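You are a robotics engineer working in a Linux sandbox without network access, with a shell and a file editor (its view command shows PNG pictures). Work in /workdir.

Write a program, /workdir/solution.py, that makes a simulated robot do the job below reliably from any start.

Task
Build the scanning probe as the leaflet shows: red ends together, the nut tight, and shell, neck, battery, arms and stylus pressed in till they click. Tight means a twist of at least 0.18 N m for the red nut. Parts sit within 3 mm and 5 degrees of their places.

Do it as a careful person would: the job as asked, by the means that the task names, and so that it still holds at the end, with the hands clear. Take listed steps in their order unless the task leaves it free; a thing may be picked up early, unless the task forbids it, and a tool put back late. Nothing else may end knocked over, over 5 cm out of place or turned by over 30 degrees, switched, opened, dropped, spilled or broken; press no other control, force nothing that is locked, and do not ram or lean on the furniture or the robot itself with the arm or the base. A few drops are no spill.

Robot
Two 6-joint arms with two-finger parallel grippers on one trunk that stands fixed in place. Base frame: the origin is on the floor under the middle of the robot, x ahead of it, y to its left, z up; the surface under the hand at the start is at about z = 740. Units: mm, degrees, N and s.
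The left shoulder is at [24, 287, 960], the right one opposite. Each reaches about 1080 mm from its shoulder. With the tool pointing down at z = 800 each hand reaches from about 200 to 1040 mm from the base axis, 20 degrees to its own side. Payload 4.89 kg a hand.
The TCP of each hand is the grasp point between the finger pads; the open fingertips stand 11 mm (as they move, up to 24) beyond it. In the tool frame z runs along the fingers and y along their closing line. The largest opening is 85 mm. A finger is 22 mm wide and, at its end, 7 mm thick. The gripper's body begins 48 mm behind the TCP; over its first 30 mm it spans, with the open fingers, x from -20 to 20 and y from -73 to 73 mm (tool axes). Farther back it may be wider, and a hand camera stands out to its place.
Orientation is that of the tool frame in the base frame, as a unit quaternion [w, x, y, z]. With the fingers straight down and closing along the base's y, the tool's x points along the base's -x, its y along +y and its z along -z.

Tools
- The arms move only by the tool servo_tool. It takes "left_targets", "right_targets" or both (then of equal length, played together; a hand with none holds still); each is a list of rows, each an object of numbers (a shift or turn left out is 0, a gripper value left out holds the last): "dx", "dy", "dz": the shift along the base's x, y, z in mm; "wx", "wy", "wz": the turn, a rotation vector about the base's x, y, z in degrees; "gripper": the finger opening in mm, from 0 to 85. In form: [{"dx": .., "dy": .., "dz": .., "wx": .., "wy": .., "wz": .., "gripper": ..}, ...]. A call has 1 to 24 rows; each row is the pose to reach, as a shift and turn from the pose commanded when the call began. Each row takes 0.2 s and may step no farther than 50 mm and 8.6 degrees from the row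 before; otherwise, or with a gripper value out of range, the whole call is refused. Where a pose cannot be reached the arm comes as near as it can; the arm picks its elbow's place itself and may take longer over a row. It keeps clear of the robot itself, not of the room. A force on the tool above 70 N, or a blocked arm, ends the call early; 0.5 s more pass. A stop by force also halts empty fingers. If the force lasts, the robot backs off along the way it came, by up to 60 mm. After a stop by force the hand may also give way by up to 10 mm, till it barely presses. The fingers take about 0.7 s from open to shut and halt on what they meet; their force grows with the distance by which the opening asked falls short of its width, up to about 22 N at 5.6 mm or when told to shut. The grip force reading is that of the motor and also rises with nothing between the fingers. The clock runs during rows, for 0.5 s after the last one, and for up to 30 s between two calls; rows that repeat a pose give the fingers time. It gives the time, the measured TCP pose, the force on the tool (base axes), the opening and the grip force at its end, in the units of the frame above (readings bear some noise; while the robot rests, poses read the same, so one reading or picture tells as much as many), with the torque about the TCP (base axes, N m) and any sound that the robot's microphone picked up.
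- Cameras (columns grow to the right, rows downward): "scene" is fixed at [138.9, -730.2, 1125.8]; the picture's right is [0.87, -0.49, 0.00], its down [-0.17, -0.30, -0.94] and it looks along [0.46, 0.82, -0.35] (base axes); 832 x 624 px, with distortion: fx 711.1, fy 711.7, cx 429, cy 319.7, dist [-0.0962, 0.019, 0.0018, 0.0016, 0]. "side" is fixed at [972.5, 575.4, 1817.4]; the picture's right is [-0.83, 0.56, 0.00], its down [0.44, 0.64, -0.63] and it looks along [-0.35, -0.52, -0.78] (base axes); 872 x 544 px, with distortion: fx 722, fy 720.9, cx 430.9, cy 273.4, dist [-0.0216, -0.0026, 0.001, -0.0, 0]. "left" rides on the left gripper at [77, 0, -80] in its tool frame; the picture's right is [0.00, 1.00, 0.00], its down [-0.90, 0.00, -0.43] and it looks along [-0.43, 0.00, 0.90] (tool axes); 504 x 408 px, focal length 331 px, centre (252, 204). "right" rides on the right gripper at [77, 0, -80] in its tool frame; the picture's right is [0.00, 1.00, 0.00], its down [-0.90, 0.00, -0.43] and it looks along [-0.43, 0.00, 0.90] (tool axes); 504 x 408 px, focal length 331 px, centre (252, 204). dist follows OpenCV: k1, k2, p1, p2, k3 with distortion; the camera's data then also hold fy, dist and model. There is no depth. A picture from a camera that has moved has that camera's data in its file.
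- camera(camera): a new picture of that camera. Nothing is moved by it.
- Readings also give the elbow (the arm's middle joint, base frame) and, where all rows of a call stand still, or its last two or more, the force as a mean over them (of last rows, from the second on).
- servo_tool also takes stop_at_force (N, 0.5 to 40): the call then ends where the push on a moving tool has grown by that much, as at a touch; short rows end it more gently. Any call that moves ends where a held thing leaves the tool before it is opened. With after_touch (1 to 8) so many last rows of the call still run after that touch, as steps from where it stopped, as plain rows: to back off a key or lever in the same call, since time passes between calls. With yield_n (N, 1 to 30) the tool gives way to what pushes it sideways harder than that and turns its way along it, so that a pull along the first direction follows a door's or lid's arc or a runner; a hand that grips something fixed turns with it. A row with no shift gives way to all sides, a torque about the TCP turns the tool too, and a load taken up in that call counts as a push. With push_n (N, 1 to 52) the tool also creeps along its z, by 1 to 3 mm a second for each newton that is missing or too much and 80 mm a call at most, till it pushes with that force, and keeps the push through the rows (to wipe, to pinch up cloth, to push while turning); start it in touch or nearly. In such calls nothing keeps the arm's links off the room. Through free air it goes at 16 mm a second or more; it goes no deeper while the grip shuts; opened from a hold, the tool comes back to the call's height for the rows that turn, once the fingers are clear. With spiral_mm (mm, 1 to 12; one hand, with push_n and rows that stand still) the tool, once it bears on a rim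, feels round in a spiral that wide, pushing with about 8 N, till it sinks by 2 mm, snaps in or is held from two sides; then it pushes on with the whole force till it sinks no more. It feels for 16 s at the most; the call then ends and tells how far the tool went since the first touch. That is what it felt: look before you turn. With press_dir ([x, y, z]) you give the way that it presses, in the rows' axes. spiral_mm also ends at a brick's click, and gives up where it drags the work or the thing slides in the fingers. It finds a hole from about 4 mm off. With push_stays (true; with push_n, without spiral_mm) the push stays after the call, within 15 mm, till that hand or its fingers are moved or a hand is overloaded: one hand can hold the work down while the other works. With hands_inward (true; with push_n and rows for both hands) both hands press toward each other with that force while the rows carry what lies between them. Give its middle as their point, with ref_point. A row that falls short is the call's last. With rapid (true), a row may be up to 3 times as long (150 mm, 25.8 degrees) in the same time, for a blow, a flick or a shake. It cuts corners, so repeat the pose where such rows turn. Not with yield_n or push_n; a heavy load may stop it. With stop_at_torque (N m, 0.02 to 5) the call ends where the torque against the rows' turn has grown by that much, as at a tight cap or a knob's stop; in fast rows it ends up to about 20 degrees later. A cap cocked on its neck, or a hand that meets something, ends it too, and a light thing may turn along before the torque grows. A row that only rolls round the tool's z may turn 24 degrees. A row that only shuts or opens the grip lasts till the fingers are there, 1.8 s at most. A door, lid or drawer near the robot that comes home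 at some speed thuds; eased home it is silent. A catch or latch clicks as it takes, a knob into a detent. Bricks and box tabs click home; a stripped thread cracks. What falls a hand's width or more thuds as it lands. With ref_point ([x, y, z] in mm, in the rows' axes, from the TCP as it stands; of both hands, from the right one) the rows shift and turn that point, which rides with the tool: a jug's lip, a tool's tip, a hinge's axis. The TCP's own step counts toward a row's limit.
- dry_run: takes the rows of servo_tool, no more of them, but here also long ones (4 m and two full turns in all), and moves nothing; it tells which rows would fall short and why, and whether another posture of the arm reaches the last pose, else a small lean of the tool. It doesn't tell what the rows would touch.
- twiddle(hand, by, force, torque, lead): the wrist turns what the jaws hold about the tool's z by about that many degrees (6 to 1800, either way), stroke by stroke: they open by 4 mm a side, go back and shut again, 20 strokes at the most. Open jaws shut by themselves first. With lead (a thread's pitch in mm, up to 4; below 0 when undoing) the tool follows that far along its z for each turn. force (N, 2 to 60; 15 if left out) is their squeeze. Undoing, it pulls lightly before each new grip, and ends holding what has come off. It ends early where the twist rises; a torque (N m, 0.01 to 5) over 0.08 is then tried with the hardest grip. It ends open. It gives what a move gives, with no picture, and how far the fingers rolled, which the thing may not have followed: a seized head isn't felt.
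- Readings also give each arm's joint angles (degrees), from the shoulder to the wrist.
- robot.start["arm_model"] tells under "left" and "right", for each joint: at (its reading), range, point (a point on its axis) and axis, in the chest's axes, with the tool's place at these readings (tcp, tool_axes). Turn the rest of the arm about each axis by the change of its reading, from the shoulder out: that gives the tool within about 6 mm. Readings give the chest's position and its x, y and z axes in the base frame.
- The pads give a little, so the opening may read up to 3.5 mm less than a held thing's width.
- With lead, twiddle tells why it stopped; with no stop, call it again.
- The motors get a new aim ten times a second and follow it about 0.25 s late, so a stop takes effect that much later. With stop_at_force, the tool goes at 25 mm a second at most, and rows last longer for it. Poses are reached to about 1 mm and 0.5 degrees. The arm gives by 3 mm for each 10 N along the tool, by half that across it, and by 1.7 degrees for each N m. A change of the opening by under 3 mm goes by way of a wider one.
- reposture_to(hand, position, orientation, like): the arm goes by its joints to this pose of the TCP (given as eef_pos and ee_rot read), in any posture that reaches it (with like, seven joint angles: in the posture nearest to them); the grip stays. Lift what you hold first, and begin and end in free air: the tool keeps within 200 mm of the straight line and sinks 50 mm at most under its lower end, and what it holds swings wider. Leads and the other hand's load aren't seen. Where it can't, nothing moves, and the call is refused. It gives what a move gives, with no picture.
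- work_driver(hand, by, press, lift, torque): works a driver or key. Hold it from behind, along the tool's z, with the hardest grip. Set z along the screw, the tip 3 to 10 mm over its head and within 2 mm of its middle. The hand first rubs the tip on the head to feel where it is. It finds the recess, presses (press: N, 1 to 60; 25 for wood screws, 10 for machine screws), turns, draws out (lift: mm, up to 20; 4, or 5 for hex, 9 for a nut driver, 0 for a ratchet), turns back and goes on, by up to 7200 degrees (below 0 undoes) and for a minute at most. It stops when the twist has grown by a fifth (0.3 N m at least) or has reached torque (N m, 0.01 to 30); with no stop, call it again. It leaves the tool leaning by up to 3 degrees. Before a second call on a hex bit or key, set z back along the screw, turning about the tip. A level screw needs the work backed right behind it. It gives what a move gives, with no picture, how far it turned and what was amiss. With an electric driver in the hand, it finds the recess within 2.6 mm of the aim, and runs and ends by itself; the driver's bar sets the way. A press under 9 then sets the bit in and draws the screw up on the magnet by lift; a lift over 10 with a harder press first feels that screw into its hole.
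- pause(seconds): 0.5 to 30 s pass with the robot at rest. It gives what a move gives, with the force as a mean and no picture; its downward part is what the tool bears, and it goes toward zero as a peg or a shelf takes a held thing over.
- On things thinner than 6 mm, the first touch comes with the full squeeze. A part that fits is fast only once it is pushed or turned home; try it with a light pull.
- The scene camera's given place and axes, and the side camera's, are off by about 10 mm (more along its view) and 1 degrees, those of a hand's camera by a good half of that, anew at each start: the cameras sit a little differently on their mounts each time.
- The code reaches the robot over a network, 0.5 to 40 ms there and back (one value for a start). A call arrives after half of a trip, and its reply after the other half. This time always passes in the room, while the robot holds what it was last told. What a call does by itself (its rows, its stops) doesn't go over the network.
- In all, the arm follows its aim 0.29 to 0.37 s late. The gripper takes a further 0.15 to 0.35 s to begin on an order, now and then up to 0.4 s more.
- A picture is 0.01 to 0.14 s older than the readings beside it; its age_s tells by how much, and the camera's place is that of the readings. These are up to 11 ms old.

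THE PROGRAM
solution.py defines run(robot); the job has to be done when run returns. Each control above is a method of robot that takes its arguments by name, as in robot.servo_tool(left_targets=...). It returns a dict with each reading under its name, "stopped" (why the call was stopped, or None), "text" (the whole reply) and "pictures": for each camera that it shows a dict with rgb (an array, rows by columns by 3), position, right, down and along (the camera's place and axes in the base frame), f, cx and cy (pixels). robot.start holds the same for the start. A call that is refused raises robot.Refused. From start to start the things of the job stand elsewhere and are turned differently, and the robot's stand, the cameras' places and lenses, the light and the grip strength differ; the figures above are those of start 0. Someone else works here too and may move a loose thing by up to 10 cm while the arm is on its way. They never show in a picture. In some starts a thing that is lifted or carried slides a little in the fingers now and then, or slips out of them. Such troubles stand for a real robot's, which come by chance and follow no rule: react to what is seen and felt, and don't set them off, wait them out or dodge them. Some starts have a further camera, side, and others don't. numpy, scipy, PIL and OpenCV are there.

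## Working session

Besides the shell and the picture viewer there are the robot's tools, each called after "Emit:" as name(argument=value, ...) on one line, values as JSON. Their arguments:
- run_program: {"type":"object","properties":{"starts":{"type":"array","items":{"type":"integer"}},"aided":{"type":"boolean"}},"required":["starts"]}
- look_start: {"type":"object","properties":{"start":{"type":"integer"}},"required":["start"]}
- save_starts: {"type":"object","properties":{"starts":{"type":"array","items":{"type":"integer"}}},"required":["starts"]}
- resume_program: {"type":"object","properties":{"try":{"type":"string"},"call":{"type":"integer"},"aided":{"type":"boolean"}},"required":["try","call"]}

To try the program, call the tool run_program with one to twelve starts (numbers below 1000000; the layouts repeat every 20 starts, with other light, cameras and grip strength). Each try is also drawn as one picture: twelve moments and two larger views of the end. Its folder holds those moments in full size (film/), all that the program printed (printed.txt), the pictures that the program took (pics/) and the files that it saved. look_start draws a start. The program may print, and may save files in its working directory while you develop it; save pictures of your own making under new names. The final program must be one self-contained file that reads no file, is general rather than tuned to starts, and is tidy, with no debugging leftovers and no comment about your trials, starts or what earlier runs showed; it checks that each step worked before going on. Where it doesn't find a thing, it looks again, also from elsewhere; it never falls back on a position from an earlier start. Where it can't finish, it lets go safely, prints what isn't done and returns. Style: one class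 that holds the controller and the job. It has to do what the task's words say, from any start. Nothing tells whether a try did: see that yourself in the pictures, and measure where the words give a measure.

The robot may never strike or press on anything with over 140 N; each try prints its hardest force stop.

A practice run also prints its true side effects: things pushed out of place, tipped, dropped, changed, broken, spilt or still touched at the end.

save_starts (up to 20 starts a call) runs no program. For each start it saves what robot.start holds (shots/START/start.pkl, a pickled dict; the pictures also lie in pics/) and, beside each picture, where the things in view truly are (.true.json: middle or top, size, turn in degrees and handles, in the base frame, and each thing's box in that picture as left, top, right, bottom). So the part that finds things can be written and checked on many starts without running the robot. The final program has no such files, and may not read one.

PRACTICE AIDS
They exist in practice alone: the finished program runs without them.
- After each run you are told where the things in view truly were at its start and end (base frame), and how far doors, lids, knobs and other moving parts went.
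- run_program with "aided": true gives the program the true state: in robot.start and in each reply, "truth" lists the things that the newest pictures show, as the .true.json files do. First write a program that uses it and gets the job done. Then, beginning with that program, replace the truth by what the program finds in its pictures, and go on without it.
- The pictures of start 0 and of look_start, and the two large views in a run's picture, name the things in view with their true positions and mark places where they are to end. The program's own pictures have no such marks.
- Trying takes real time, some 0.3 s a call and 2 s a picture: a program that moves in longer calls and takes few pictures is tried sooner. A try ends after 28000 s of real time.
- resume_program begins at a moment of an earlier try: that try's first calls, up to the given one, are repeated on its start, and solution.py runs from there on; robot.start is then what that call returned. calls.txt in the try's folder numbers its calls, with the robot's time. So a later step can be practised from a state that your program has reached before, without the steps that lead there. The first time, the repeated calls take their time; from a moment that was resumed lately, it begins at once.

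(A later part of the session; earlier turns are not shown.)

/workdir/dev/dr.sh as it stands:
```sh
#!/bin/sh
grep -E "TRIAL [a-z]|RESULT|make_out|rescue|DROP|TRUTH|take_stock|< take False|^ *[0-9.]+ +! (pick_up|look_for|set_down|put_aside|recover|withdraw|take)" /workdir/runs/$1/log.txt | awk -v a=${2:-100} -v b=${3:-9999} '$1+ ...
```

Emit:
run_program(starts=[158,159,160,161,162,163,164,165], aided=true)

```text
start 158: the program ran to its end; ended at 961 s after 434 calls; force stops 0; side effects: none; picture: runs/030_start158/film.png
truly, at the start (base frame, mm): scanner base middle [595.0, -120.0, 755.0], turned 16.0 degrees; laser module middle [524.0, -215.0, 755.0], turned -11.0 degrees; camera module middle [393.0, 78.0, 755.0], turned -155.0 degrees; circuit board middle [490.0, 152.0, 759.0], turned -90.0 degrees; target hub middle [552.0, -449.0, 751.0], turned 37.0 degrees; scanner shell middle [584.0, 237.0, 765.0], turned 167.0 degrees; scanner neck middle [476.0, 47.0, 790.0], turned -65.0 degrees; grey battery middle [453.0, -31.0, 753.0], turned 109.0 degrees; red nut middle [577.0, 88.0, 748.0], turned -8.0 degrees; probe stylus middle [484.0, -386.0, 764.0], turned -90.0 degrees; target arm middle [602.0, -204.0, 763.0], turned -90.0 degrees; target arm middle [602.0, -254.0, 763.0], turned -90.0 degrees; target arm middle [602.0, -306.0, 763.0], turned -90.0 degrees; target arm middle [602.0, -356.0, 763.0], turned -90.0 degrees; module carton middle [800.0, -520.0, 770.0], turned -95.0 degrees; scanner leaflet middle [842.0, -133.0, 873.0], turned -104.0 degrees
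truly, at the end (base frame, mm): scanner base middle [631.0, -9.0, 755.0], turned -88.0 degrees; laser module middle [629.0, 34.0, 776.0], turned 91.0 degrees; camera module middle [632.0, -51.0, 776.0], turned 1.0 degrees; circuit board middle [630.0, -9.0, 777.0], turned -88.0 degrees; target hub middle [630.0, 23.0, 874.0], turned -179.0 degrees; scanner shell middle [631.0, -17.0, 782.0], turned -89.0 degrees; scanner neck middle [630.0, 23.0, 849.0], turned 2.0 degrees; grey battery middle [631.0, -44.0, 812.0], turned 91.0 degrees; red nut middle [630.0, 23.0, 893.0], turned 151.0 degrees; probe stylus middle [633.0, -125.0, 780.0], turned 1.0 degrees; target arm middle [688.0, 24.0, 874.0], turned 91.0 degrees; target arm middle [629.0, 80.0, 874.0], turned -179.0 degrees; target arm middle [573.0, 22.0, 874.0], turned -89.0 degrees; target arm middle [631.0, -34.0, 874.0], turned 1.0 degrees
The probe is built.
t 960.7 real 1703 built 14 {'snap': 8} twist -0.2

start 159: the program ran to its end; ended at 878 s after 411 calls; force stops 0; side effects: none; picture: runs/030_start159/film.png
truly, at the start (base frame, mm): scanner base middle [535.0, 139.0, 755.0], turned -102.0 degrees; laser module middle [439.0, 63.0, 755.0], turned 102.0 degrees; camera module middle [669.0, 220.0, 755.0], turned 178.0 degrees; circuit board middle [540.0, 352.0, 759.0], turned -90.0 degrees; target hub middle [533.0, 4.0, 751.0], turned 142.0 degrees; scanner shell middle [675.0, 347.0, 765.0], turned 14.0 degrees; scanner neck middle [690.0, 104.0, 790.0], turned 114.0 degrees; grey battery middle [423.0, 344.0, 753.0], turned -104.0 degrees; red nut middle [657.0, 167.0, 748.0], turned 172.0 degrees; probe stylus middle [534.0, -186.0, 764.0], turned -90.0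 degrees; target arm middle [652.0, -5.0, 763.0], turned -90.0 degrees; target arm middle [652.0, -55.0, 763.0], turned -90.0 degrees; target arm middle [652.0, -106.0, 763.0], turned -90.0 degrees; target arm middle [652.0, -156.0, 763.0], turned -90.0 degrees; module carton middle [850.0, -320.0, 770.0], turned -95.0 degrees; battery carton middle [830.0, 530.0, 770.0], turned -84.0 degrees
truly, at the end (base frame, mm): scanner base middle [509.0, 192.0, 755.0], turned -89.0 degrees; laser module middle [508.0, 235.0, 776.0], turned 124.0 degrees; camera module middle [510.0, 150.0, 776.0], turned -179.0 degrees; circuit board middle [509.0, 192.0, 777.0], turned -89.0 degrees; target hub middle [508.0, 224.0, 874.0], turned -179.0 degrees; scanner shell middle [509.0, 184.0, 782.0], turned -89.0 degrees; scanner neck middle [508.0, 224.0, 849.0], turned -179.0 degrees; grey battery middle [509.0, 157.0, 812.0], turned -89.0 degrees; red nut middle [508.0, 224.0, 893.0], turned 168.0 degrees; probe stylus middle [511.0, 76.0, 780.0], turned 1.0 degrees; target arm middle [566.0, 225.0, 874.0], turned 91.0 degrees; target arm middle [508.0, 281.0, 874.0], turned -179.0 degrees; target arm middle [451.0, 223.0, 874.0], turned -89.0 degrees; target arm middle [509.0, 166.0, 874.0], turned 1.0 degrees
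The probe is built.
t 877.8 real 1600 built 14 {'snap': 8} twist -0.2

start 160: the program ran to its end; ended at 1086 s after 508 calls; force stops 0; side effects: none; picture: runs/030_start160/film.png
truly, at the start (base frame, mm): scanner base middle [513.0, -147.0, 755.0], turned -105.0 degrees; laser module middle [684.0, 85.0, 755.0], turned 137.0 degrees; camera module middle [753.0, -20.0, 755.0], turned -173.0 degrees; circuit board middle [540.0, 202.0, 759.0], turned -90.0 degrees; target hub middle [435.0, -341.0, 751.0], turned 171.0 degrees; scanner shell middle [400.0, 189.0, 765.0], turned -120.0 degrees; scanner neck middle [547.0, 110.0, 790.0], turned 60.0 degrees; grey battery middle [585.0, 16.0, 753.0], turned 10.0 degrees; red nut middle [633.0, -66.0, 748.0], turned -150.0 degrees; probe stylus middle [534.0, -336.0, 764.0], turned -90.0 degrees; target arm middle [652.0, -154.0, 763.0], turned -90.0 degrees; target arm middle [652.0, -204.0, 763.0], turned -90.0 degrees; target arm middle [652.0, -256.0, 763.0], turned -90.0 degrees; target arm middle [652.0, -306.0, 763.0], turned -90.0 degrees; module carton middle [850.0, -470.0, 770.0], turned -95.0 degrees
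truly, at the end (base frame, mm): scanner base middle [402.0, 24.0, 755.0], turned -90.0 degrees; laser module middle [401.0, 67.0, 776.0], turned -146.0 degrees; camera module middle [402.0, -18.0, 776.0], turned -90.0 degrees; circuit board middle [401.0, 24.0, 777.0], turned 90.0 degrees; target hub middle [402.0, 56.0, 874.0], turned -91.0 degrees; scanner shell middle [402.0, 16.0, 782.0], turned -90.0 degrees; scanner neck middle [402.0, 56.0, 849.0], turned 180.0 degrees; grey battery middle [402.0, -11.0, 812.0], turned 90.0 degrees; red nut middle [402.0, 56.0, 893.0], turned -83.0 degrees; probe stylus middle [401.0, -92.0, 780.0], turned 0.0 degrees; target arm middle [459.0, 56.0, 874.0], turned 89.0 degrees; target arm middle [402.0, 114.0, 874.0], turned 179.0 degrees; target arm middle [344.0, 57.0, 874.0], turned -91.0 degrees; target arm middle [401.0, -1.0, 874.0], turned -1.0 degrees
Mishap: the board offers no hold.
The probe is built.
t 1085.8 real 1942 built 14 {'pop': 1, 'snap': 9} twist -0.6

start 161: the program ran to its end; ended at 1346 s after 895 calls; force stops 0; side effects: none; picture: runs/030_start161/film.png
truly, at the start (base frame, mm): scanner base middle [597.0, 24.0, 755.0], turned 88.0 degrees; laser module middle [672.0, 101.0, 755.0], turned 78.0 degrees; camera module middle [502.0, -78.0, 755.0], turned -62.0 degrees; circuit board middle [540.0, 252.0, 759.0], turned -90.0 degrees; target hub middle [523.0, 39.0, 751.0], turned 103.0 degrees; scanner shell middle [665.0, 217.0, 765.0], turned -138.0 degrees; scanner neck middle [671.0, -32.0, 790.0], turned 169.0 degrees; grey battery middle [499.0, 188.0, 753.0], turned -123.0 degrees; red nut middle [729.0, -82.0, 748.0], turned 90.0 degrees; probe stylus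 middle [534.0, -286.0, 764.0], turned -90.0 degrees; target arm middle [652.0, -104.0, 763.0], turned -90.0 degrees; target arm middle [652.0, -154.0, 763.0], turned -90.0 degrees; target arm middle [652.0, -206.0, 763.0], turned -90.0 degrees; target arm middle [652.0, -256.0, 763.0], turned -90.0 degrees; battery carton middle [830.0, 430.0, 770.0], turned -84.0 degrees; module carton middle [850.0, -420.0, 770.0], turned -95.0 degrees
truly, at the end (base frame, mm): scanner base middle [400.0, 70.0, 755.0], turned 90.0 degrees; laser module middle [400.0, 112.0, 776.0], turned 56.0 degrees; camera module middle [504.0, -77.0, 755.0], turned -60.0 degrees; circuit board middle [400.0, 70.0, 777.0], turned -90.0 degrees; target hub middle [459.0, 36.0, 751.0], turned 102.0 degrees; scanner shell middle [665.0, 217.0, 765.0], turned -138.0 degrees; scanner neck middle [671.0, -32.0, 790.0], turned 169.0 degrees; grey battery middle [499.0, 188.0, 753.0], turned -123.0 degrees; red nut middle [729.0, -82.0, 748.0], turned 90.0 degrees; probe stylus middle [534.0, -286.0, 764.0], turned -90.0 degrees; target arm middle [652.0, -104.0, 763.0], turned -90.0 degrees; target arm middle [652.0, -154.0, 763.0], turned -90.0 degrees; target arm middle [652.0, -206.0, 763.0], turned -90.0 degrees; target arm middle [652.0, -256.0, 763.0], turned -90.0 degrees
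Mishap: the camera has slipped.
Mishap: the camera doesn't go home.
Mishap: the camera has slipped.
Mishap: the camera doesn't go home.
Mishap: the camera doesn't go home.
Mishap: the camera doesn't go home.
Mishap: the camera doesn't go home.
Not done: the camera, the shell, the neck, the battery, the hub, the nut, tightening the nut, the arm, the arm, the arm, the arm, the stylus.
t 1345.9 real 1776 built 3 {} twist 0.0

start 162: the program ran to its end; ended at 905 s after 402 calls; force stops 0; side effects: none; picture: runs/030_start162/film.png
truly, at the start (base frame, mm): scanner base middle [483.0, -89.0, 755.0], turned -6.0 degrees; laser module middle [506.0, 192.0, 755.0], turned -162.0 degrees; camera module middle [606.0, 255.0, 755.0], turned -177.0 degrees; circuit board middle [540.0, 302.0, 759.0], turned -90.0 degrees; target hub middle [453.0, -169.0, 751.0], turned -11.0 degrees; scanner shell middle [535.0, 56.0, 765.0], turned -58.0 degrees; scanner neck middle [337.0, 89.0, 790.0], turned -36.0 degrees; grey battery middle [647.0, 366.0, 753.0], turned -87.0 degrees; red nut middle [678.0, 75.0, 748.0], turned -167.0 degrees; probe stylus middle [534.0, -236.0, 764.0], turned -90.0 degrees; target arm middle [652.0, -55.0, 763.0], turned -90.0 degrees; target arm middle [652.0, -105.0, 763.0], turned -90.0 degrees; target arm middle [652.0, -156.0, 763.0], turned -90.0 degrees; target arm middle [652.0, -206.0, 763.0], turned -90.0 degrees; module carton middle [850.0, -370.0, 770.0], turned -95.0 degrees; scanner leaflet middle [844.0, 28.0, 873.0], turned -100.0 degrees
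truly, at the end (base frame, mm): scanner base middle [411.0, 210.0, 755.0], turned -90.0 degrees; laser module middle [411.0, 253.0, 776.0], turned -160.0 degrees; camera module middle [412.0, 169.0, 776.0], turned 90.0 degrees; circuit board middle [411.0, 210.0, 777.0], turned -90.0 degrees; target hub middle [412.0, 243.0, 874.0], turned 0.0 degrees; scanner shell middle [411.0, 202.0, 782.0], turned -90.0 degrees; scanner neck middle [411.0, 242.0, 849.0], turned 0.0 degrees; grey battery middle [411.0, 175.0, 812.0], turned -90.0 degrees; red nut middle [411.0, 242.0, 893.0], turned 172.0 degrees; probe stylus middle [411.0, 94.0, 780.0], turned 0.0 degrees; target arm middle [469.0, 242.0, 874.0], turned 90.0 degrees; target arm middle [412.0, 300.0, 874.0], turned 180.0 degrees; target arm middle [354.0, 243.0, 874.0], turned -90.0 degrees; target arm middle [411.0, 185.0, 874.0], turned 0.0 degrees
The probe is built.
t 905.1 real 1596 built 14 {'snap': 8} twist -0.3

start 163: the program ran to its end; ended at 1296 s after 649 calls; force stops 0; side effects: none; picture: runs/030_start163/film.png
truly, at the start (base frame, mm): scanner base middle [589.0, -49.0, 755.0], turned -103.0 degrees; laser module middle [858.0, 94.0, 755.0], turned -162.0 degrees; camera module middle [764.0, 208.0, 755.0], turned 162.0 degrees; circuit board middle [690.0, 352.0, 759.0], turned -90.0 degrees; target hub middle [686.0, 137.0, 751.0], turned -49.0 degrees; scanner shell middle [827.0, 376.0, 765.0], turned 98.0 degrees; scanner neck middle [902.0, 206.0, 790.0], turned 75.0 degrees; grey battery middle [537.0, 192.0, 753.0], turned -156.0 degrees; red nut middle [774.0, 87.0, 748.0], turned -30.0 degrees; probe stylus middle [684.0, -186.0, 764.0], turned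 -90.0 degrees; target arm middle [802.0, -5.0, 763.0], turned -90.0 degrees; target arm middle [802.0, -55.0, 763.0], turned -90.0 degrees; target arm middle [802.0, -106.0, 763.0], turned -90.0 degrees; target arm middle [802.0, -156.0, 763.0], turned -90.0 degrees; module carton middle [1000.0, -320.0, 770.0], turned -95.0 degrees; battery carton middle [980.0, 530.0, 770.0], turned -84.0 degrees
truly, at the end (base frame, mm): scanner base middle [460.0, 65.0, 755.0], turned -112.0 degrees; laser module middle [402.0, 125.0, 755.0], turned -5.0 degrees; camera module middle [444.0, 26.0, 776.0], turned 68.0 degrees; circuit board middle [174.0, 145.0, 48.0], turned 42.0 degrees; target hub middle [686.0, 137.0, 751.0], turned -49.0 degrees; scanner shell middle [523.0, -164.0, 765.0], turned 41.0 degrees; scanner neck middle [902.0, 206.0, 790.0], turned 75.0 degrees; grey battery middle [537.0, 192.0, 753.0], turned -156.0 degrees; red nut middle [774.0, 87.0, 748.0], turned -30.0 degrees; probe stylus middle [684.0, -186.0, 764.0], turned -90.0 degrees; target arm middle [802.0, -5.0, 763.0], turned -90.0 degrees; target arm middle [802.0, -55.0, 763.0], turned -90.0 degrees; target arm middle [802.0, -106.0, 763.0], turned -90.0 degrees; target arm middle [802.0, -156.0, 763.0], turned -90.0 degrees; module carton middle [1000.0, -320.0, 770.0], turned -95.0 degrees; scanner leaflet middle [1044.0, 72.0, 873.0], turned -90.0 degrees
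Mishap: the left hand can't reach [490.  69. 846.].
Mishap: the shell has slipped.
Mishap: the probe isn't where it was.
Mishap: the probe can't be found.
Mishap: the probe can't be found.
Mishap: the probe can't be found.
Mishap: the probe can't be found.
Mishap: the probe can't be found.
Mishap: the probe can't be found.
Mishap: the probe can't be found.
Mishap: the probe can't be found.
Mishap: the probe can't be found.
Mishap: the probe can't be found.
Mishap: the probe can't be found.
Not done: the shell, the neck, the battery, the hub, the nut, tightening the nut, the arm, the arm, the arm, the arm, the stylus.
t 1295.8 real 1846 built 4 {'thud': 1} twist 0.0

start 164: the program ran to its end; ended at 976 s after 433 calls; force stops 0; side effects: none; picture: runs/030_start164/film.png
truly, at the start (base frame, mm): scanner base middle [599.0, -40.0, 755.0], turned 74.0 degrees; laser module middle [681.0, -18.0, 755.0], turned 52.0 degrees; camera module middle [453.0, -116.0, 755.0], turned -98.0 degrees; circuit board middle [540.0, 152.0, 759.0], turned -90.0 degrees; target hub middle [540.0, -282.0, 751.0], turned -53.0 degrees; scanner shell middle [663.0, 190.0, 765.0], turned 151.0 degrees; scanner neck middle [730.0, 34.0, 790.0], turned -154.0 degrees; grey battery middle [425.0, 112.0, 753.0], turned -95.0 degrees; red nut middle [414.0, -28.0, 748.0], turned -35.0 degrees; probe stylus middle [534.0, -386.0, 764.0], turned -90.0 degrees; target arm middle [652.0, -205.0, 763.0], turned -90.0 degrees; target arm middle [652.0, -255.0, 763.0], turned -90.0 degrees; target arm middle [652.0, -306.0, 763.0], turned -90.0 degrees; target arm middle [652.0, -356.0, 763.0], turned -90.0 degrees; battery carton middle [830.0, 330.0, 770.0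], turned -84.0 degrees; scanner leaflet middle [901.0, 7.0, 873.0], turned -98.0 degrees
truly, at the end (base frame, mm): scanner base middle [569.0, -7.0, 755.0], turned -89.0 degrees; laser module middle [568.0, 36.0, 776.0], turned 55.0 degrees; camera module middle [570.0, -49.0, 776.0], turned -179.0 degrees; circuit board middle [569.0, -7.0, 777.0], turned -89.0 degrees; target hub middle [569.0, 25.0, 874.0], turned -89.0 degrees; scanner shell middle [569.0, -15.0, 782.0], turned -89.0 degrees; scanner neck middle [569.0, 25.0, 849.0], turned -89.0 degrees; grey battery middle [570.0, -42.0, 812.0], turned -89.0 degrees; red nut middle [569.0, 25.0, 893.0], turned -43.0 degrees; probe stylus middle [571.0, -123.0, 780.0], turned 1.0 degrees; target arm middle [626.0, 25.0, 874.0], turned 91.0 degrees; target arm middle [568.0, 82.0, 874.0], turned -179.0 degrees; target arm middle [512.0, 24.0, 874.0], turned -89.0 degrees; target arm middle [570.0, -33.0, 874.0], turned 1.0 degrees
The probe is built.
t 976.0 real 1726 built 14 {'snap': 8} twist -0.1

start 165: the program ran to its end; ended at 965 s after 433 calls; force stops 0; side effects: none; picture: runs/030_start165/film.png
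truly, at the start (base frame, mm): scanner base middle [458.0, 180.0, 755.0], turned -61.0 degrees; laser module middle [559.0, 59.0, 755.0], turned -174.0 degrees; camera module middle [354.0, 213.0, 755.0], turned -80.0 degrees; circuit board middle [540.0, 302.0, 759.0], turned -90.0 degrees; target hub middle [558.0, -70.0, 751.0], turned 102.0 degrees; scanner shell middle [716.0, 296.0, 765.0], turned 15.0 degrees; scanner neck middle [652.0, -316.0, 790.0], turned -132.0 degrees; grey battery middle [643.0, 119.0, 753.0], turned -107.0 degrees; red nut middle [739.0, 134.0, 748.0], turned 129.0 degrees; probe stylus middle [534.0, -236.0, 764.0], turned -90.0 degrees; target arm middle [652.0, -55.0, 763.0], turned -90.0 degrees; target arm middle [652.0, -105.0, 763.0], turned -90.0 degrees; target arm middle [652.0, -156.0, 763.0], turned -90.0 degrees; target arm middle [652.0, -206.0, 763.0], turned -90.0 degrees; module carton middle [850.0, -370.0, 770.0], turned -95.0 degrees; scanner leaflet middle [878.0, -56.0, 873.0], turned -91.0 degrees
truly, at the end (base frame, mm): scanner base middle [462.0, 138.0, 755.0], turned -89.0 degrees; laser module middle [460.0, 181.0, 776.0], turned -106.0 degrees; camera module middle [463.0, 96.0, 776.0], turned 1.0 degrees; circuit board middle [461.0, 138.0, 777.0], turned -89.0 degrees; target hub middle [461.0, 170.0, 874.0], turned 91.0 degrees; scanner shell middle [462.0, 130.0, 782.0], turned -89.0 degrees; scanner neck middle [461.0, 170.0, 849.0], turned 1.0 degrees; grey battery middle [463.0, 103.0, 812.0], turned -89.0 degrees; red nut middle [461.0, 170.0, 893.0], turned 109.0 degrees; probe stylus middle [464.0, 22.0, 780.0], turned 1.0 degrees; target arm middle [519.0, 171.0, 874.0], turned 91.0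 degrees; target arm middle [460.0, 227.0, 874.0], turned -179.0 degrees; target arm middle [404.0, 169.0, 874.0], turned -89.0 degrees; target arm middle [462.0, 112.0, 874.0], turned 1.0 degrees
The probe is built.
t 965.2 real 1721 built 14 {'snap': 8} twist -0.1
```

```bash
cd /workdir/dev; ./dr.sh 030_start161 0 700 | cut -c1-190 | head -50; grep -n "fit .* base\|refind .* base\|search base\|plan base" ../runs/030_start161/log.txt | cut -c1-170 | head -14
```

```text
 5.0 TRUTH probe stylus [534 -286 764.] -90.0 tilt 90
 5.0 TRUTH arm [652 -104 763.] -90.0 tilt 90
 5.0 TRUTH arm [652 -154 763.] -90.0 tilt 90
 5.0 TRUTH arm [652 -206 763.] -90.0 tilt 90
 5.0 TRUTH arm [652 -256 763.] -90.0 tilt 90
 105.8 < take False
 116.5 TRUTH hub [459 36 751.] 102.0 tilt 0
 137.8 TRUTH scanner base [400 70 755.] 90.0 tilt 0
 161.7 TRUTH laser module [400 112 798.] 56.0 tilt 0
 171.8 TRUTH laser module [400 112 776.] 56.0 tilt 0
 191.0 TRUTH circuit board [399 69 800.] -90.0 tilt 0
 200.6 TRUTH circuit board [400 70 777.] -90.0 tilt 0
 222.8 TRUTH camera module [399 29 798.] 0.0 tilt 0
 330.0 ! set_down ('the camera has slipped')
 330.0 ! put_aside ('the camera has slipped')
 330.8 > take_stock
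 379.6 make_out hub [459.1 36.2] 0.80 [459.1 36.3 740.] y11.9 up [0 0 1.]
 409.8 make_out camera [502.1 -77.7] 0.61 [501.9 -77.9 739.3] y28.4 up [-0 -0 1.]
 545.9 > take_stock
 693.8 ! set_down ('the camera has slipped')
 693.8 ! put_aside ('the camera has slipped')
 694.6 > take_stock
35:  24.7    search base 0.62 [598.8  20.5 740. ] y-92.6 up [-0. -0.  1.]
67:  66.3    refind 7 base 0.62 [597.   24.2 740. ] y-92.3 d [-0.1 -0.3 -0. ] [ 0.  0. -0.]
75:  66.3     plan base left 9.4 [597.   24.2 740. ] y-92.3 [400.  70. 740.] y-90.0
80:  99.4      refind 15 base 0.64 [597.5  24.1 740. ] y-92.3 d [0.1 0.5 0. ] [ 0.  0. -0.]
88: 105.8     plan base right 8.8 [597.5  24.1 740. ] y-92.3 [400.  70. 740.] y-90.0
96: 116.5      refind 16 base 0.63 [597.1  23.9 740. ] y-92.3 d [ 0.2 -0.4  0. ] [ 0.  -0.   0.1]
116: 137.8     fit 17 base 1 0.60 [399.7  69.9 740. ] y-90.1 d [-0.3 -0.1  0. ] [ 0.   0.  -0.1]
145: 161.7      fit 19 base 1 0.65 [399.7  69.7 740. ] y-90.1 d [ 0.1 -0.1  0. ] [-0.  -0.   0.1]
161: 171.8      fit 20 base 2 0.65 [400.   69.4 740. ] y-90.1 d [ 0.2 -0.3  0. ] [ 0. -0. -0.]
193: 191.0      fit 22 base 2 0.52 [399.5  69.6 740. ] y-90.2 d [-0.5  0.2 -0. ] [-0.   0.  -0.1]
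194: 191.0      refind 22 base 0.48 [399.5  69.7 740. ] y-90.2 d [-0.1 -0.  -0. ] [-0.  0. -0.]
195: 191.0      fit 22 base 2 0.52 [399.5  69.7 740. ] y-90.2 d [ 0.  0. -0.] [-0.  0. -0.]
210: 200.6      fit 23 base 3 0.57 [399.7  69.6 740. ] y-90.0 d [ 0.2 -0.1 -0. ] [0.  0.  0.2]
242: 222.8      fit 25 base 3 0.62 [399.7  69.7 740. ] y-90.2 d [-0.   0.1 -0. ] [-0.   0.  -0.2]
```

```bash
cd /workdir/dev; ./dr.sh 030_start163 0 620 | cut -c1-190 | head -50
```

```text
 5.7 TRUTH probe stylus [684 -186 764.] -90.0 tilt 90
 5.7 TRUTH arm [802 -5 763.] -90.0 tilt 90
 5.7 TRUTH arm [802 -55 763.] -90.0 tilt 90
 5.7 TRUTH arm [802 -106 763.] -90.0 tilt 90
 5.7 TRUTH arm [802 -156 763.] -90.0 tilt 90
 117.4 TRUTH scanner base [491 69 755.] -90.0 tilt 0
 136.6 TRUTH laser module [490 113 798.] 167.0 tilt 0
 150.9 TRUTH laser module [491 112 776.] 167.0 tilt 0
 174.0 TRUTH circuit board [490 70 801.] -90.0 tilt 0
 182.2 TRUTH circuit board [490 69 777.] -90.0 tilt 0
 204.9 TRUTH camera module [491 26 794.] 90.0 tilt 0
 218.0 TRUTH camera module [491 27 776.] 90.0 tilt 0
 246.8 TRUTH scanner shell [560 61 814.] -90.0 tilt 0
 254.1 TRUTH scanner base [481 69 755.] -93.0 tilt 0
 254.1 TRUTH laser module [480 112 778.] 169.0 tilt 18
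 254.1 TRUTH camera module [479 26 776.] 87.0 tilt 0
 254.1 TRUTH circuit board [482 69 781.] -93.0 tilt 18
 254.1 TRUTH scanner shell [558 60 820.] -90.0 tilt 1
 260.9 TRUTH circuit board [174 145 48.] 42.0 tilt 90
 260.9 TRUTH scanner shell [550 63 835.] -88.0 tilt 1
 286.2 ! set_down ('the shell has slipped')
 286.2 ! put_aside ('the shell has slipped')
 287.0 > take_stock
 292.7 TRUTH scanner shell [898 349 765.] 100.0 tilt 179
 338.2 make_out shell [898.3 347.7] 0.40 [899 342.4 790.6] y100.5 up [-0 -0 -1.]
 338.2 rescue shell left 241.6 [899 342.4 790.6] y100.5 up [-0 -0 -1.] -> [1 0 -0.] at [898.3 346.3 763.8] [-27 -79.5] w 55 69
 397.4 TRUTH scanner shell [656 -44 818.] -100.0 tilt 90
 417.5 make_out shell [657.4 -42.7] 0.49 [660.6 -18.4 809.8] y55.1 up [1 0 0.]
 417.5 rescue shell left 271.6 [660.6 -18.4 809.8] y55.1 up [1 0 0.] -> [-0 0 1.] at [656.9 -40.9 831.3] [-27 80.7] w 55 69
 469.5 TRUTH scanner shell [522 -164 765.] 40.0 tilt 0
 490.4 make_out shell [516.9 -169.4] 0.62 [516.3 -169.5 740.] y40.9 up [-0 0 1.]
 526.1 TRUTH scanner shell [549 62 813.] -88.0 tilt 0
 532.5 TRUTH scanner base [460 65 755.] -112.0 tilt 0
 532.5 TRUTH laser module [402 125 755.] -5.0 tilt 180
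 532.5 TRUTH camera module [444 26 776.] 68.0 tilt 0
 532.5 TRUTH scanner shell [546 60 820.] -89.0 tilt 1
 613.8 ! look_for_work ("the probe can't be found")
 613.8 ! recover ("the probe can't be found")
```

```bash
cd /workdir/dev; ./dr.sh 030_start160 0 420 | cut -c1-190 | head -50
```

```text
 5.0 TRUTH probe stylus [534 -336 764.] -90.0 tilt 90
 5.0 TRUTH arm [652 -154 763.] -90.0 tilt 90
 5.0 TRUTH arm [652 -204 763.] -90.0 tilt 90
 5.0 TRUTH arm [652 -256 763.] -90.0 tilt 90
 5.0 TRUTH arm [652 -306 763.] -90.0 tilt 90
 133.2 TRUTH scanner base [400 21 755.] 180.0 tilt 0
 157.2 TRUTH laser module [444 20 798.] 123.0 tilt 0
 165.7 TRUTH laser module [443 20 776.] 123.0 tilt 0
 165.7 ! pick_up ('the board offers no hold')
 165.7 > take_stock
 210.4 make_out board [540 202.] 0.65 [540 201.8 743.9] y89.7 up [-0 0 1.]
 210.4 rescue board left 274.9 [540 201.8 743.9] y89.7 up [-0 0 1.] -> [0 0 1.] at [540 201.9 756.7] [-0 -90.3] w 34 48
 246.1 TRUTH circuit board [640 150 756.] -10.0 tilt 0
 260.4 make_out board [641.7 150.2] 0.71 [639.9 150.6 740.] y170.2 up [-0 -0 1.]
 280.0 TRUTH circuit board [400 21 800.] 0.0 tilt 0
 289.2 TRUTH circuit board [400 21 777.] 0.0 tilt 0
 313.2 TRUTH camera module [358 21 799.] 180.0 tilt 0
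 322.4 TRUTH camera module [358 21 776.] 180.0 tilt 0
 340.8 TRUTH scanner shell [393 90 834.] 180.0 tilt 0
 355.4 TRUTH scanner shell [392 21 782.] 179.0 tilt 0
 374.9 TRUTH scanner neck [431 20 873.] 89.0 tilt 0
 383.2 TRUTH scanner neck [432 20 849.] 89.0 tilt 0
 406.6 TRUTH grey battery [364 22 834.] -1.0 tilt 0
 417.8 TRUTH grey battery [364 22 812.] -1.0 tilt 0
```

```bash
cd /workdir/dev; awk '$1>=218 && $1<=262' ../runs/030_start163/log.txt | cut -c1-230
```

```text
 218.0    . l  [490.1  26.3 866.7] [  0.3   0.2 -90.2] n5 gNone err [-0.5 -0.6  0.4] 0.3 F [ 0.3 -0.1  0.2] T [0.02, -0.01, -0.01] w 41.9 
 218.0    > sits left camera 3.5
 218.0     > find_work left
 218.0      TRUTH camera module [491.  27. 776.] 90.0 tilt 0
 218.0      LOOK 25 left
 218.0      fit 25 base 4 0.82 [490.5  69.7 740. ] y-90.0 d [ 0.5  0.2 -0. ] [0. 0. 0.]
 218.0     > proud camera
 218.0      fit 25 camera 1 0.72 [490.4  27.9 761. ] y-89.8 d [ 0.   0.3 -0.2] [0.  0.2 0.2]
 218.0     < proud -0.24
 218.0    < sits True
 218.0   > mend 
 218.0   > install shell
 218.0    > pick_up shell
 218.0     plan shell left 27.4 [827.6 367.7 740. ] y98.1 [490.5  69.7 756. ] y-90.0
 218.0     > approach shell 0.25
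 222.1      . l  [658.  197.7 849. ] [-0.3  0.2  3.9] n16 g85 err [-1.   0.5  0.1] 0.4 F [-1.1 -0.5 -0.4] T [-0.01, 0.0, -0.03] w 85.3 
 225.9      . l  [827.7 367.5 832.9] [ 0.2 -0.2 98. ] n16 g85 err [ 0.1 -0.2  1.4] 0.2 F [ 0.6 -0.6  0. ] T [-0.01, 0.01, 0.03] w 85.3 
 225.9      LOOK 26 left
 225.9      refind 26 shell 0.72 [828.5 367.7 740. ] y98.1 d [-0.1 -0.9 -0. ] [ 0. -0.  0.]
 225.9     < approach True
 225.9     > take shell 3.5
 227.4      . l  [827.7 367.4 833. ] [ 0.2 -0.2 98. ] n1 g70 err [ 0.1 -0.2  1.2] 0.2 F [0.1 0.2 0. ] T [-0.01, 0.04, 0.02] w 70.7 
 228.8      . l  [829.8 367.3 819.4] [ 0.2 -0.2 98. ] n4 gNone err [ 1.3 -0.4  0.9] 0.2 F [ 1.1  0.  -0.3] T [0.01, 0.02, -0.02] w 70.7 
 231.6      . l  [828.9 367.8 773.2] [ 0.2 -0.2 98. ] n11 gNone err [ 0.4  0.1 -1.3] 0.2 F [ 0.2 -0.1 -0.1] T [-0.01, -0.02, 0.01] w 70.7 force=8.0
 233.4      . l  [829.  367.5 773.5] [ 0.   0.2 98. ] n1 g0 err [ 0.5 -0.2 -1. ] 0.2 F [-0.1 -0.   0.2] T [0.15, 0.04, 0.01] w 56.3 
 235.1      . l  [829.  367.5 788.4] [ 0.   0.2 98. ] n5 gNone err [ 0.5 -0.2 -1.1] 0.2 F [-0.1  0.1 -1.5] T [-0.02, 0.02, 0.03] w 56.3 force=15.0
 235.1     < take True
 236.5    . l  [828.4 367.3 792.5] [ 0.   0.2 98. ] n4 gNone err [-0.1 -0.4 -1.2] 0.2 F [-0.2 -0.2 -1.6] T [-0.02, 0.03, 0.02] w 56.3 
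 240.2    . l  [703.7 229.4 794.1] [-0.2  0.1 10.6] n15 gNone err [0.3 0.7 0.4] 0.3 F [-0.2  0.3  2.7] T [0.03, 0.18, -0.02] w 56.3 
 241.6    . l  [702.5 229.1 832.6] [-0.2  0.2 10.2] n4 gNone err [-1.   0.2 -0.1] 0.3 F [-0.3 -0.4 -1.1] T [0.0, 0.01, 0.03] w 56.3 
 245.4    . l  [559.9  69.3 841.8] [ -0.3   0.  -89.9] n16 gNone err [-0.6 -0.6 -0.7] 0.4 F [-0.4  0.2 -1.1] T [0.03, 0.01, -0.01] w 56.3 
 245.4    > insert left shell
 246.8     . l  [559.9  69.5 841.9] [  0.1   0.2 -89.8] n4 gNone err [-0.6 -0.4 -0.6] 0.2 F [ 0.2 -0.3 -1.7] T [0.01, -0.02, 0.05] w 56.3 
 246.8     > find_work left
 246.8      TRUTH scanner shell [560.  61. 814.] -90.0 tilt 0
 246.8      LOOK 27 left
 246.8      > check_grip shell
 246.8       fit 27 shell 1 0.26 [560.4  70.1 798.1] y-89.8 d [  0.5   0.8 -10.3] [-0.   0.6  0.1]
 246.8      fit 27 base 4 0.75 [490.4  69.5 740. ] y-90.4 d [-0.1 -0.2 -0. ] [-0.  -0.  -0.3]
 248.8     . l  [493.6  70.5 853.5] [  0.2  -0.8 -90.3] n5 gNone err [3.7 1.1 7.7] 0.4 F [ 5.4  2.8 14.2] T [-0.25, 0.14, 0.0] w 56.3 
 248.8     ! insert RuntimeError("the left hand can't reach [490.  69. 846.]")
 248.8    ! install RuntimeError("the left hand can't reach [490.  69. 846.]")
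 248.8   > recover 
 249.6    . l  [493.5  70.2 853.4] [  0.2  -0.8 -90.3] n1 g0 err [-0.1 -0.3 -0.1] 0.0 F [ 4.4  2.4 14.8] T [-0.19, 0.16, -0.03] w 56.3 
 249.6   > install shell
 251.2    . l  [556.2  67.6 848.7] [ -0.1  -0.2 -90.8] n5 gNone err [-3.7 -1.3 -8.5] 0.4 F [-0.3  0.1 -1.7] T [0.0, 0.01, 0.02] w 56.3 
 252.7    . l  [557.   68.4 847.2] [ -0.1  -0.2 -90.8] n4 gNone err [-2.9 -0.5 -5.7] 0.4 F [ 0.3  0.2 -0.7] T [0.0, 0.05, -0.03] w 56.3 
 252.7    > insert left shell
 254.1     . l  [557.8  69.  848.5] [ -0.1  -0.2 -90.3] n4 gNone err [-2.1  0.1 -4.4] 0.3 F [-0.3  0.5 -1.6] T [0.03, 0.0, 0.05] w 56.3 
 254.1     > find_work left
 254.1      TRUTH scanner base [481.  69. 755.] -93.0 tilt 0
 254.1      TRUTH laser module [480. 112. 778.] 169.0 tilt 18
 254.1      TRUTH camera module [479.  26. 776.] 87.0 tilt 0
 254.1      TRUTH circuit board [482.  69. 781.] -93.0 tilt 18
 254.1      TRUTH scanner shell [558.  60. 820.] -90.0 tilt 1
 254.1      LOOK 28 left
 254.1      > check_grip shell
 254.1       fit 28 shell 1 0.49 [558.4  67.6 792.7] y-90.3 d [  0.2  -1.6 -11.9] [ 0.  -0.3 -0.1]
 254.1      fit 28 base 4 0.25 [490.3  69.  740. ] y-89.8 d [-0.1 -0.5 -0. ] [0.  0.  0.6]
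 254.1      refind 28 base 0.30 [477.9  68.8 740. ] y-88.4 d [  0.1 -12.4  -0. ] [0.  0.  1.3]
 254.1      fit 28 base 4 0.37 [477.9  68.8 740. ] y-88.4 d [-12.3  -0.1  -0. ] [0.  0.  1.3]
 256.8     . l  [474.4  70.3 855.8] [ -0.1  -0.2 -88.5] n5 gNone err [-2.8  0.1 -2. ] 0.2 F [-0.9 -0.2  2.2] T [0.01, 0.13, 0.0] w 56.3 
 256.8     > feel_in left 5.3
 257.9      . l  [474.8  70.  855.5] [ -0.8  -0.2 -88.7] n12 gNone err [-2.4 -0.2 35.4] 0.9 F [-0.6  0.5  2. ] T [-0.01, 0.11, 0.01] w 56.3 force=6.0 stopped in row 3 (left hand): FORCE now lies on the row's line, as far along as 
 259.3     . l  [477.9  70.3 865. ] [  1.1  -0.1 -88.2] n4 gNone err [0.7 0.1 0.2] 1.0 F [-0.6 -0.4 -0.9] T [-0.02, 0.01, -0.01] w 56.3 force=12.0
 259.3    < insert False
 259.3    > insert left shell
 260.9     . l  [549.2  72.  863.5] [  1.1  -0.1 -88.2] n5 gNone err [ 2.  -0.2 -1.3] 1.0 F [-0.5 -1.1 -0.9] T [-0.01, 0.01, 0.03] w 56.3  heard: thud
 260.9     > find_work left
 260.9      TRUTH circuit board [174. 145.  48.] 42.0 tilt 90
 260.9      TRUTH scanner shell [550.  63. 835.] -88.0 tilt 1
 260.9      LOOK 29 left
 260.9      > check_grip shell
 260.9       fit 29 shell 1 0.61 [550.8  70.7 806.9] y-88.0 d [-0.1 -0.1 -0.8] [0.  0.3 0.2]
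 260.9      fit 29 base 4 0.30 [477.8  68.9 740. ] y-88.3 d [-0.2  0.1 -0. ] [ 0.  -0.   0.1]
 260.9      refind 29 base 0.13 [476.9  69.3 740. ] y-87.5 d [-0.4 -0.8 -0. ] [-0.   0.   0.8]
 260.9      fit 29 base 4 0.30 [477.7  69.  740. ] y-88.2 d [-0.1  0.  -0. ] [ 0. -0.  0.]
```

```bash
cd /workdir/dev; grep -n "search\|mount" ../runs/030_start163/log.txt | head -22 | cut -c1-160;  grep -n "search\|mount" ../runs/030_start161/log.txt | head -22 | cut -c1-160; awk '$1>=165 && $1<=166' ../runs/030_start160/log.txt | cut -c1-200
```

```text
28:  25.7    search camera 0.61 [759.8 210.3 740. ] y71.2 up [ 0. -0.  1.]
29:  25.7    search board 0.67 [695.2 352.9 744. ] y89.0 up [ 0. -0.  1.]
30:  25.7    search shell 0.46 [825.9 370.1 740. ] y97.0 up [-0. -0.  1.]
31:  25.7    search stylus 0.75 [ 721.5 -190.7  764.2] y-0.3 up [ 0. -0.  1.]
32:  25.7    search arm 0.67 [844.1  -9.5 763.4] y-0.6 up [0. 0. 1.]
33:  25.7    search nut 0.76 [771.7  80.7 740. ] y0.0 up [-0. -0.  1.]
34:  25.7    search laser 0.73 [856.5  99.2 740. ] y0.0 up [0. 0. 1.]
35:  25.7    search base 0.52 [593.2 -40.  740. ] y-103.9 up [-0. -0.  1.]
36:  25.7    search hub 0.84 [685.7 130.9 740. ] y40.6 up [0. 0. 1.]
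37:  25.7    search battery 0.79 [538.4 195.5 740. ] y23.3 up [0. 0. 1.]
38:  25.7    search neck 0.42 [898.4 207.  740. ] y2.4 up [-0.  0.  1.]
54:  67.8    mount left 38 [-4.7 -3.9 -9.2] [-0.27, -0.18, -0.45] med 0.32
55:  67.8    mount right 32 [ 2.7  2.7 -5.4] [-0.06, 0.05, -0.47] med 0.4
56:  67.8    mount left 44 [-4.9 -3.9 -9.3] [-0.27, -0.16, -0.45] med 0.29
57:  67.8    mount right 37 [ 3.1  2.6 -5.4] [-0.07, 0.01, -0.44] med 0.29
58:  67.8    mount left 44 [-4.9 -3.9 -9.3] [-0.26, -0.16, -0.45] med 0.29
59:  67.8    mount right 36 [ 3.   2.6 -5.4] [-0.07, 0.01, -0.44] med 0.29
394: 319.7     search shell 0.22 [903.6 343.1 740. ] y102.4 up [-0. -0.  1.]
395: 319.7     search shell 0.38 [876.1 338.1 767.7] y101.5 up [-0.  1. -0.]
396: 319.7     search shell 0.31 [920.3 346.2 767.7] y99.5 up [ 0. -1.  0.]
397: 319.7     search shell 0.04 [930.5 253.3 809.8] y117.6 up [ 1.  0. -0.]
398: 319.7     search shell 0.76 [898.3 341.8 791.5] y101.4 up [-0.  0. -1.]
28:  24.7    search camera 0.73 [504.1 -82.3 740. ] y28.4 up [-0.  0.  1.]
29:  24.7    search board 0.60 [547.4 261.  744. ] y89.5 up [-0. -0.  1.]
30:  24.7    search shell 0.72 [680.6 232.1 740. ] y-138.5 up [-0.  0.  1.]
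31:  24.7    search stylus 0.67 [ 576.  -290.2  764.2] y-0.1 up [ 0. -0.  1.]
32:  24.7    search arm 0.67 [ 700.  -108.6  763.4] y-0.3 up [-0.  0.  1.]
33:  24.7    search nut 0.73 [731.9 -86.1 740. ] y-0.0 up [-0. -0.  1.]
34:  24.7    search laser 0.67 [681.4 112.9 740. ] y-0.0 up [ 0. -0.  1.]
35:  24.7    search base 0.62 [598.8  20.5 740. ] y-92.6 up [-0. -0.  1.]
36:  24.7    search hub 0.72 [530.6  47.1 740. ] y13.4 up [0. 0. 1.]
37:  24.7    search battery 0.74 [507.7 198.1 740. ] y59.1 up [ 0. -0.  1.]
38:  24.7    search neck 0.70 [674.4 -36.8 740. ] y-10.2 up [ 0. -0.  1.]
54:  66.3    mount left 44 [-2.1 -4.7 -6.7] [0.47, -0.75, 0.19] med 0.4
55:  66.3    mount right 56 [ 3.9 -2.6  2.1] [-0.06, 0.12, -0.16] med 0.32
56:  66.3    mount left 56 [-2.3 -4.8 -6.7] [0.47, -0.73, 0.17] med 0.32
57:  66.3    mount right 57 [ 3.9 -2.6  2.1] [-0.06, 0.12, -0.16] med 0.33
58:  66.3    mount left 56 [-2.3 -4.8 -6.7] [0.47, -0.73, 0.17] med 0.32
59:  66.3    mount right 57 [ 3.9 -2.6  2.1] [-0.06, 0.12, -0.15] med 0.33
399: 365.1     search hub 0.74 [459.1  36.2 740. ] y11.9 up [0. 0. 1.]
400: 365.1     search hub 0.27 [479.9  42.3 762.9] y-78.3 up [-0.  1. -0.]
414: 393.8     search camera 0.54 [502.1 -77.7 740. ] y26.4 up [ 0. -0.  1.]
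415: 393.8     search camera 0.15 [679.5 -32.  755. ] y112.4 up [-0.  1. -0.]
416: 393.8     search camera 0.37 [503.3 -77.3 770.4] y19.5 up [ 0.  0. -1.]
 165.7    . l  [442.5  20.1 861.4] [ -0.2  -0.3 -30.3] n5 gNone err [-1.3 -0.4 -0.5] 0.0 F [ 0.3 -0.1 -0.6] T [0.0, 0.03, -0.01] w 33.4 
 165.7    > sits left laser 3.5
 165.7     > find_work left
 165.7      TRUTH laser module [443.  20. 776.] 123.0 tilt 0
 165.7      LOOK 19 left
 165.7      fit 19 base 2 0.68 [399.8  20.6 740. ] y-180.0 d [0.1 0.  0. ] [0.  0.  0.2]
 165.7     > proud laser
 165.7      fit 19 laser 1 0.82 [442.9  20.7 761.1] y-30.0 d [ 0.1  0.1 -0.1] [-0.2  0.3  0. ]
 165.7     < proud -0.15
 165.7    < sits True
 165.7   > mend 
 165.7   > install board
 165.7    > pick_up board
 165.7     plan board left -15.4 [540. 202. 744.] y-89.8 [399.8  20.6 761.2] y-180.0
 165.7     ! pick_up RuntimeError('the board offers no hold')
 165.7    ! install RuntimeError('the board offers no hold')
 165.7   > recover 
 165.7   > take_stock
 165.7    > look_round left
```

```bash
cd /workdir/dev; awk '$1>=66.3 && $1<=126' ../runs/030_start161/log.txt | grep -v "refind [0-9] \|mount" | cut -c1-230; awk '$1>=318 && $1<=331' ../runs/030_start161/log.txt | cut -c1-230;  awk '$1>=684 && $1<=694' ../runs/030_start161/log.txt | cut -c1-230
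```

```text
  66.3     . l  [580.   20.3 886. ] [  -0.2   -0.1 -105.6] n14 g85 err [0.  0.3 0.5] 0.3 F [0.3 0.1 0.4] T [0.0, 0.03, -0.02] w 85.4 
  66.3     LOOK 14 left
  66.3   > mend 
  66.3   > set_base 
  66.3    > choose_site base
  66.3    > pick_up base
  66.3     plan base left 9.4 [597.   24.2 740. ] y-92.3 [400.  70. 740.] y-90.0
  66.3     > approach base 0.25
  97.9      . l  [598.4  24.2 834.9] [  0.2   0.  -92.5] n5 g85 err [ 1.4  0.  -0.2] 0.3 F [ 0.3  0.3 -0.9] T [0.0, 0.01, -0.01] w 85.4 
  99.4      . l  [597.   24.2 810.2] [  0.2   0.  -92.5] n4 g85 err [-0.   0.  -0.1] 0.3 F [-0.2 -0.5 -0.4] T [-0.02, -0.01, -0.01] w 85.4 
  99.4      LOOK 15 left
  99.4      refind 15 base 0.64 [597.5  24.1 740. ] y-92.3 d [0.1 0.5 0. ] [ 0.  0. -0.]
  99.4     < approach True
  99.4     > take base 3.5
 100.7      . l  [597.1  24.2 810.2] [  0.2   0.  -92.5] n1 g70 err [ 0.1  0.  -0.1] 0.2 F [ 0.  -0.1  0.2] T [0.0, -0.03, -0.03] w 70.5 
 102.1      . l  [598.3  24.7 797.9] [  0.2   0.  -92.5] n4 gNone err [0.8 0.6 0.6] 0.3 F [-0.8  0.  -0.3] T [0.01, -0.02, -0.04] w 70.5 
 104.4      . l  [597.7  24.6 771.1] [  0.   -0.  -92.5] n10 gNone err [0.2 0.5 8.6] 0.2 F [-0.8  0.3  0.6] T [0.01, 0.0, 0.0] w 70.5 force=8.0 stopped in row 9 (left hand): FORCE now lies on the row's line, as far along as the to
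 105.8      . l  [597.4  25.  812.2] [  0.2   0.  -92.5] n4 gNone err [-0.3  0.4 -0.1] 0.2 F [ 0.1 -0.7  0.3] T [-0.01, 0.03, 0.01] w 70.5 
 105.8     < take False
 105.8     plan base right 8.8 [597.5  24.1 740. ] y-92.3 [400.  70. 740.] y-90.0
 105.8     > approach base 0.25
 107.2      . l  [597.6  24.8 820.9] [  0.2   0.  -92.5] n4 gNone err [-0.   0.1  0.6] 0.1 F [-1.   1.  -0.4] T [-0.01, -0.01, -0.01] w 70.5 
 111.0      . l  [ 419.2  479.3 1020.3] [-0.2 -0.  -0.1] n16 g85 err [-0.8 -0.7  0.3] 0.3 F [-0.9 -0.8  0.7] T [0.0, -0.01, 0.02] w 84.9 
 115.1      . r  [598.   25.4 834.1] [ 0.1  0.1 87.7] n17 g85 err [ 0.5  1.3 -1. ] 0.1 F [0.3 0.5 0.6] T [-0.01, -0.02, 0.01] w 85.2 
 116.5      . r  [597.2  23.4 810. ] [-0.   0.2 87.7] n4 g85 err [-0.3 -0.7 -0.3] 0.2 F [-0.4 -0.5  0.4] T [-0.01, -0.01, 0.0] w 85.2 
 116.5      TRUTH target hub [459.  36. 751.] 102.0 tilt 0
 116.5      LOOK 16 right
 116.5      refind 16 base 0.63 [597.1  23.9 740. ] y-92.3 d [ 0.2 -0.4  0. ] [ 0.  -0.   0.1]
 116.5     < approach True
 116.5     > take base 3.5
 117.8      . r  [597.2  23.4 810. ] [-0.   0.2 87.7] n1 g70 err [-0.3 -0.5 -0.2] 0.1 F [-0.  -0.  -0.1] T [-0.03, 0.01, 0.01] w 70.2 
 119.2      . r  [596.7  24.1 798.1] [-0.   0.2 87.7] n4 gNone err [-0.4  0.2  0.8] 0.2 F [ 0.3  0.1 -0.4] T [-0.01, 0.01, -0.01] w 70.2 
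 121.8      . r  [596.4  23.4 762.6] [-0.   0.2 87.7] n10 gNone err [-0.7 -0.5  0.1] 0.2 F [-0.4  0.  -0.2] T [-0.01, 0.0, 0.0] w 70.2 force=8.0
 123.7      . r  [596.8  23.4 763. ] [-0.2 -0.  87.7] n1 g0 err [-0.3 -0.5  0.5] 0.2 F [ 0.2 -0.   0.2] T [0.08, 0.09, -0.07] w 55.6 
 125.3      . r  [597.3  23.8 777.2] [-0.1  0.1 87.7] n5 gNone err [ 0.2 -0.1 -0.3] 0.1 F [ 0.1  0.  -4.1] T [0.0, 0.03, -0.01] w 55.6 force=15.0
 125.3     < take True
 125.3    > set_down right
 318.2      . r  [399.8  24.7 804.1] [-0.2  1.  89.7] n6 gNone err [ 0.2 -0.5  4.7] 0.3 F [-0.1  0.4 -0.7] T [0.02, 0.0, 0.02] w 29.8 force=6.0 stopped in row 4 (right hand): FORCE now lies on the row's line, as far along as the t
 319.4      . r  [397.8  25.2 806. ] [ 0.1  0.7 90.2] n3 gNone err [-0.7 -0.7  0.1] 0.3 F [ 0.1 -0.  -0.7] T [-0.01, -0.01, 0.01] w 29.8 force=6.0
 320.8      . r  [398.5  25.6 804.2] [ 0.1  0.7 90.2] n6 gNone err [-0.  -0.3  4.8] 0.3 F [ 0.1 -0.2  0.3] T [0.02, 0.0, -0.02] w 29.8 force=6.0 stopped in row 5 (right hand): FORCE now lies on the row's line, as far along as the 
 322.4     . r  [400.1  27.5 817.3] [ 0.1  0.7 90.2] n5 gNone err [ 0.2  0.5 -0.6] 0.3 F [-0.1  0.1 -0.2] T [-0.03, 0.02, 0.02] w 29.8 force=12.0
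 322.4    < insert False
 322.4    > put_aside right
 322.4     > set_down right
 323.8      . r  [400.2  27.5 822.2] [ 0.1  0.7 90.2] n4 gNone err [ 0.3  0.5 -0.5] 0.3 F [ 1.1  0.1 -0.9] T [0.01, -0.01, 0.0] w 29.8 
 326.6      . r  [501.5 -78.1 821.9] [-0.2  1.  29. ] n11 gNone err [ 0.1  0.2 -0.8] 0.3 F [ 0.2 -0.3 -0.7] T [0.02, -0.02, 0.0] w 29.8 
 328.0      . r  [501.4 -78.  822.3] [-0.2  1.  29.1] n4 gNone err [-0.   0.3 -0.2] 0.3 F [ 0.2 -0.9  0.1] T [0.02, 0.01, 0.04] w 29.8 
 330.0      . r  [501.1 -78.  794.4] [-0.2  1.  29.1] n10 gNone err [-0.3  0.3 11.6] 0.3 F [-0.7  0.4 -0.2] T [0.01, 0.02, -0.02] w 0.0 force=6.0 stopped in row 8 (right hand): the held thing left the tool; the commanded pose is n
 330.0      ! set_down RuntimeError('the camera has slipped')
 330.0     ! put_aside RuntimeError('the camera has slipped')
 330.0    ! install RuntimeError('the camera has slipped')
 330.0   > recover 
 330.8    . r  [501.3 -78.  794.8] [-0.2  1.  29.1] n1 g0 err [0.2 0.  0.4] 0.0 F [ 0.1 -0.1  0.1] T [-0.02, 0.0, 0.03] w 0.0 
 330.8   > take_stock
 330.8    > look_round left
 685.3      . r  [399.5  26.9 803.8] [ 0.2  0.2 89.9] n6 gNone err [0.1 0.2 4.4] 0.2 F [0.1 0.3 0.5] T [-0.02, -0.03, 0.0] w 30.4 force=6.0 stopped in row 4 (right hand): FORCE now lies on the row's line, as far along as the tool 
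 686.5      . r  [398.1  26.6 805.7] [-0.2  0.4 89.9] n3 gNone err [-0.3 -0.7 -0.2] 0.3 F [ 0.2  0.2 -0.8] T [0.02, 0.0, -0.01] w 30.4 force=6.0
 687.9      . r  [398.8  27.4 804.1] [-0.2  0.4 89.9] n6 gNone err [0.4 0.1 4.7] 0.3 F [ 1.2 -0.7  0.9] T [0.0, 0.01, -0.02] w 30.4 force=6.0 stopped in row 5 (right hand): FORCE now lies on the row's line, as far along as the too
 689.5     . r  [400.3  28.9 817.2] [ 0.2  0.  89.8] n5 gNone err [ 0.6  0.4 -0.7] 0.3 F [ 0.2 -0.1 -0.8] T [0.0, 0.0, -0.01] w 30.4 force=12.0
 689.5    < insert False
 689.5    > put_aside right
 689.5     > set_down right
 691.0      . r  [399.8  28.6 823.5] [ 0.2  0.  89.8] n4 gNone err [0.1 0.1 0.8] 0.3 F [ 0.6 -0.7 -0.6] T [0.02, -0.01, 0.02] w 30.4 
 693.8      . r  [504.3 -78.1 822.5] [-0.3  0.3 28.7] n11 gNone err [ 1.5 -0.5 -0.2] 0.2 F [0.7 0.2 0.3] T [0.01, 0.01, -0.01] w 0.1 
 693.8      ! set_down RuntimeError('the camera has slipped')
 693.8     ! put_aside RuntimeError('the camera has slipped')
 693.8    ! install RuntimeError('the camera has slipped')
 693.8   > recover 
```

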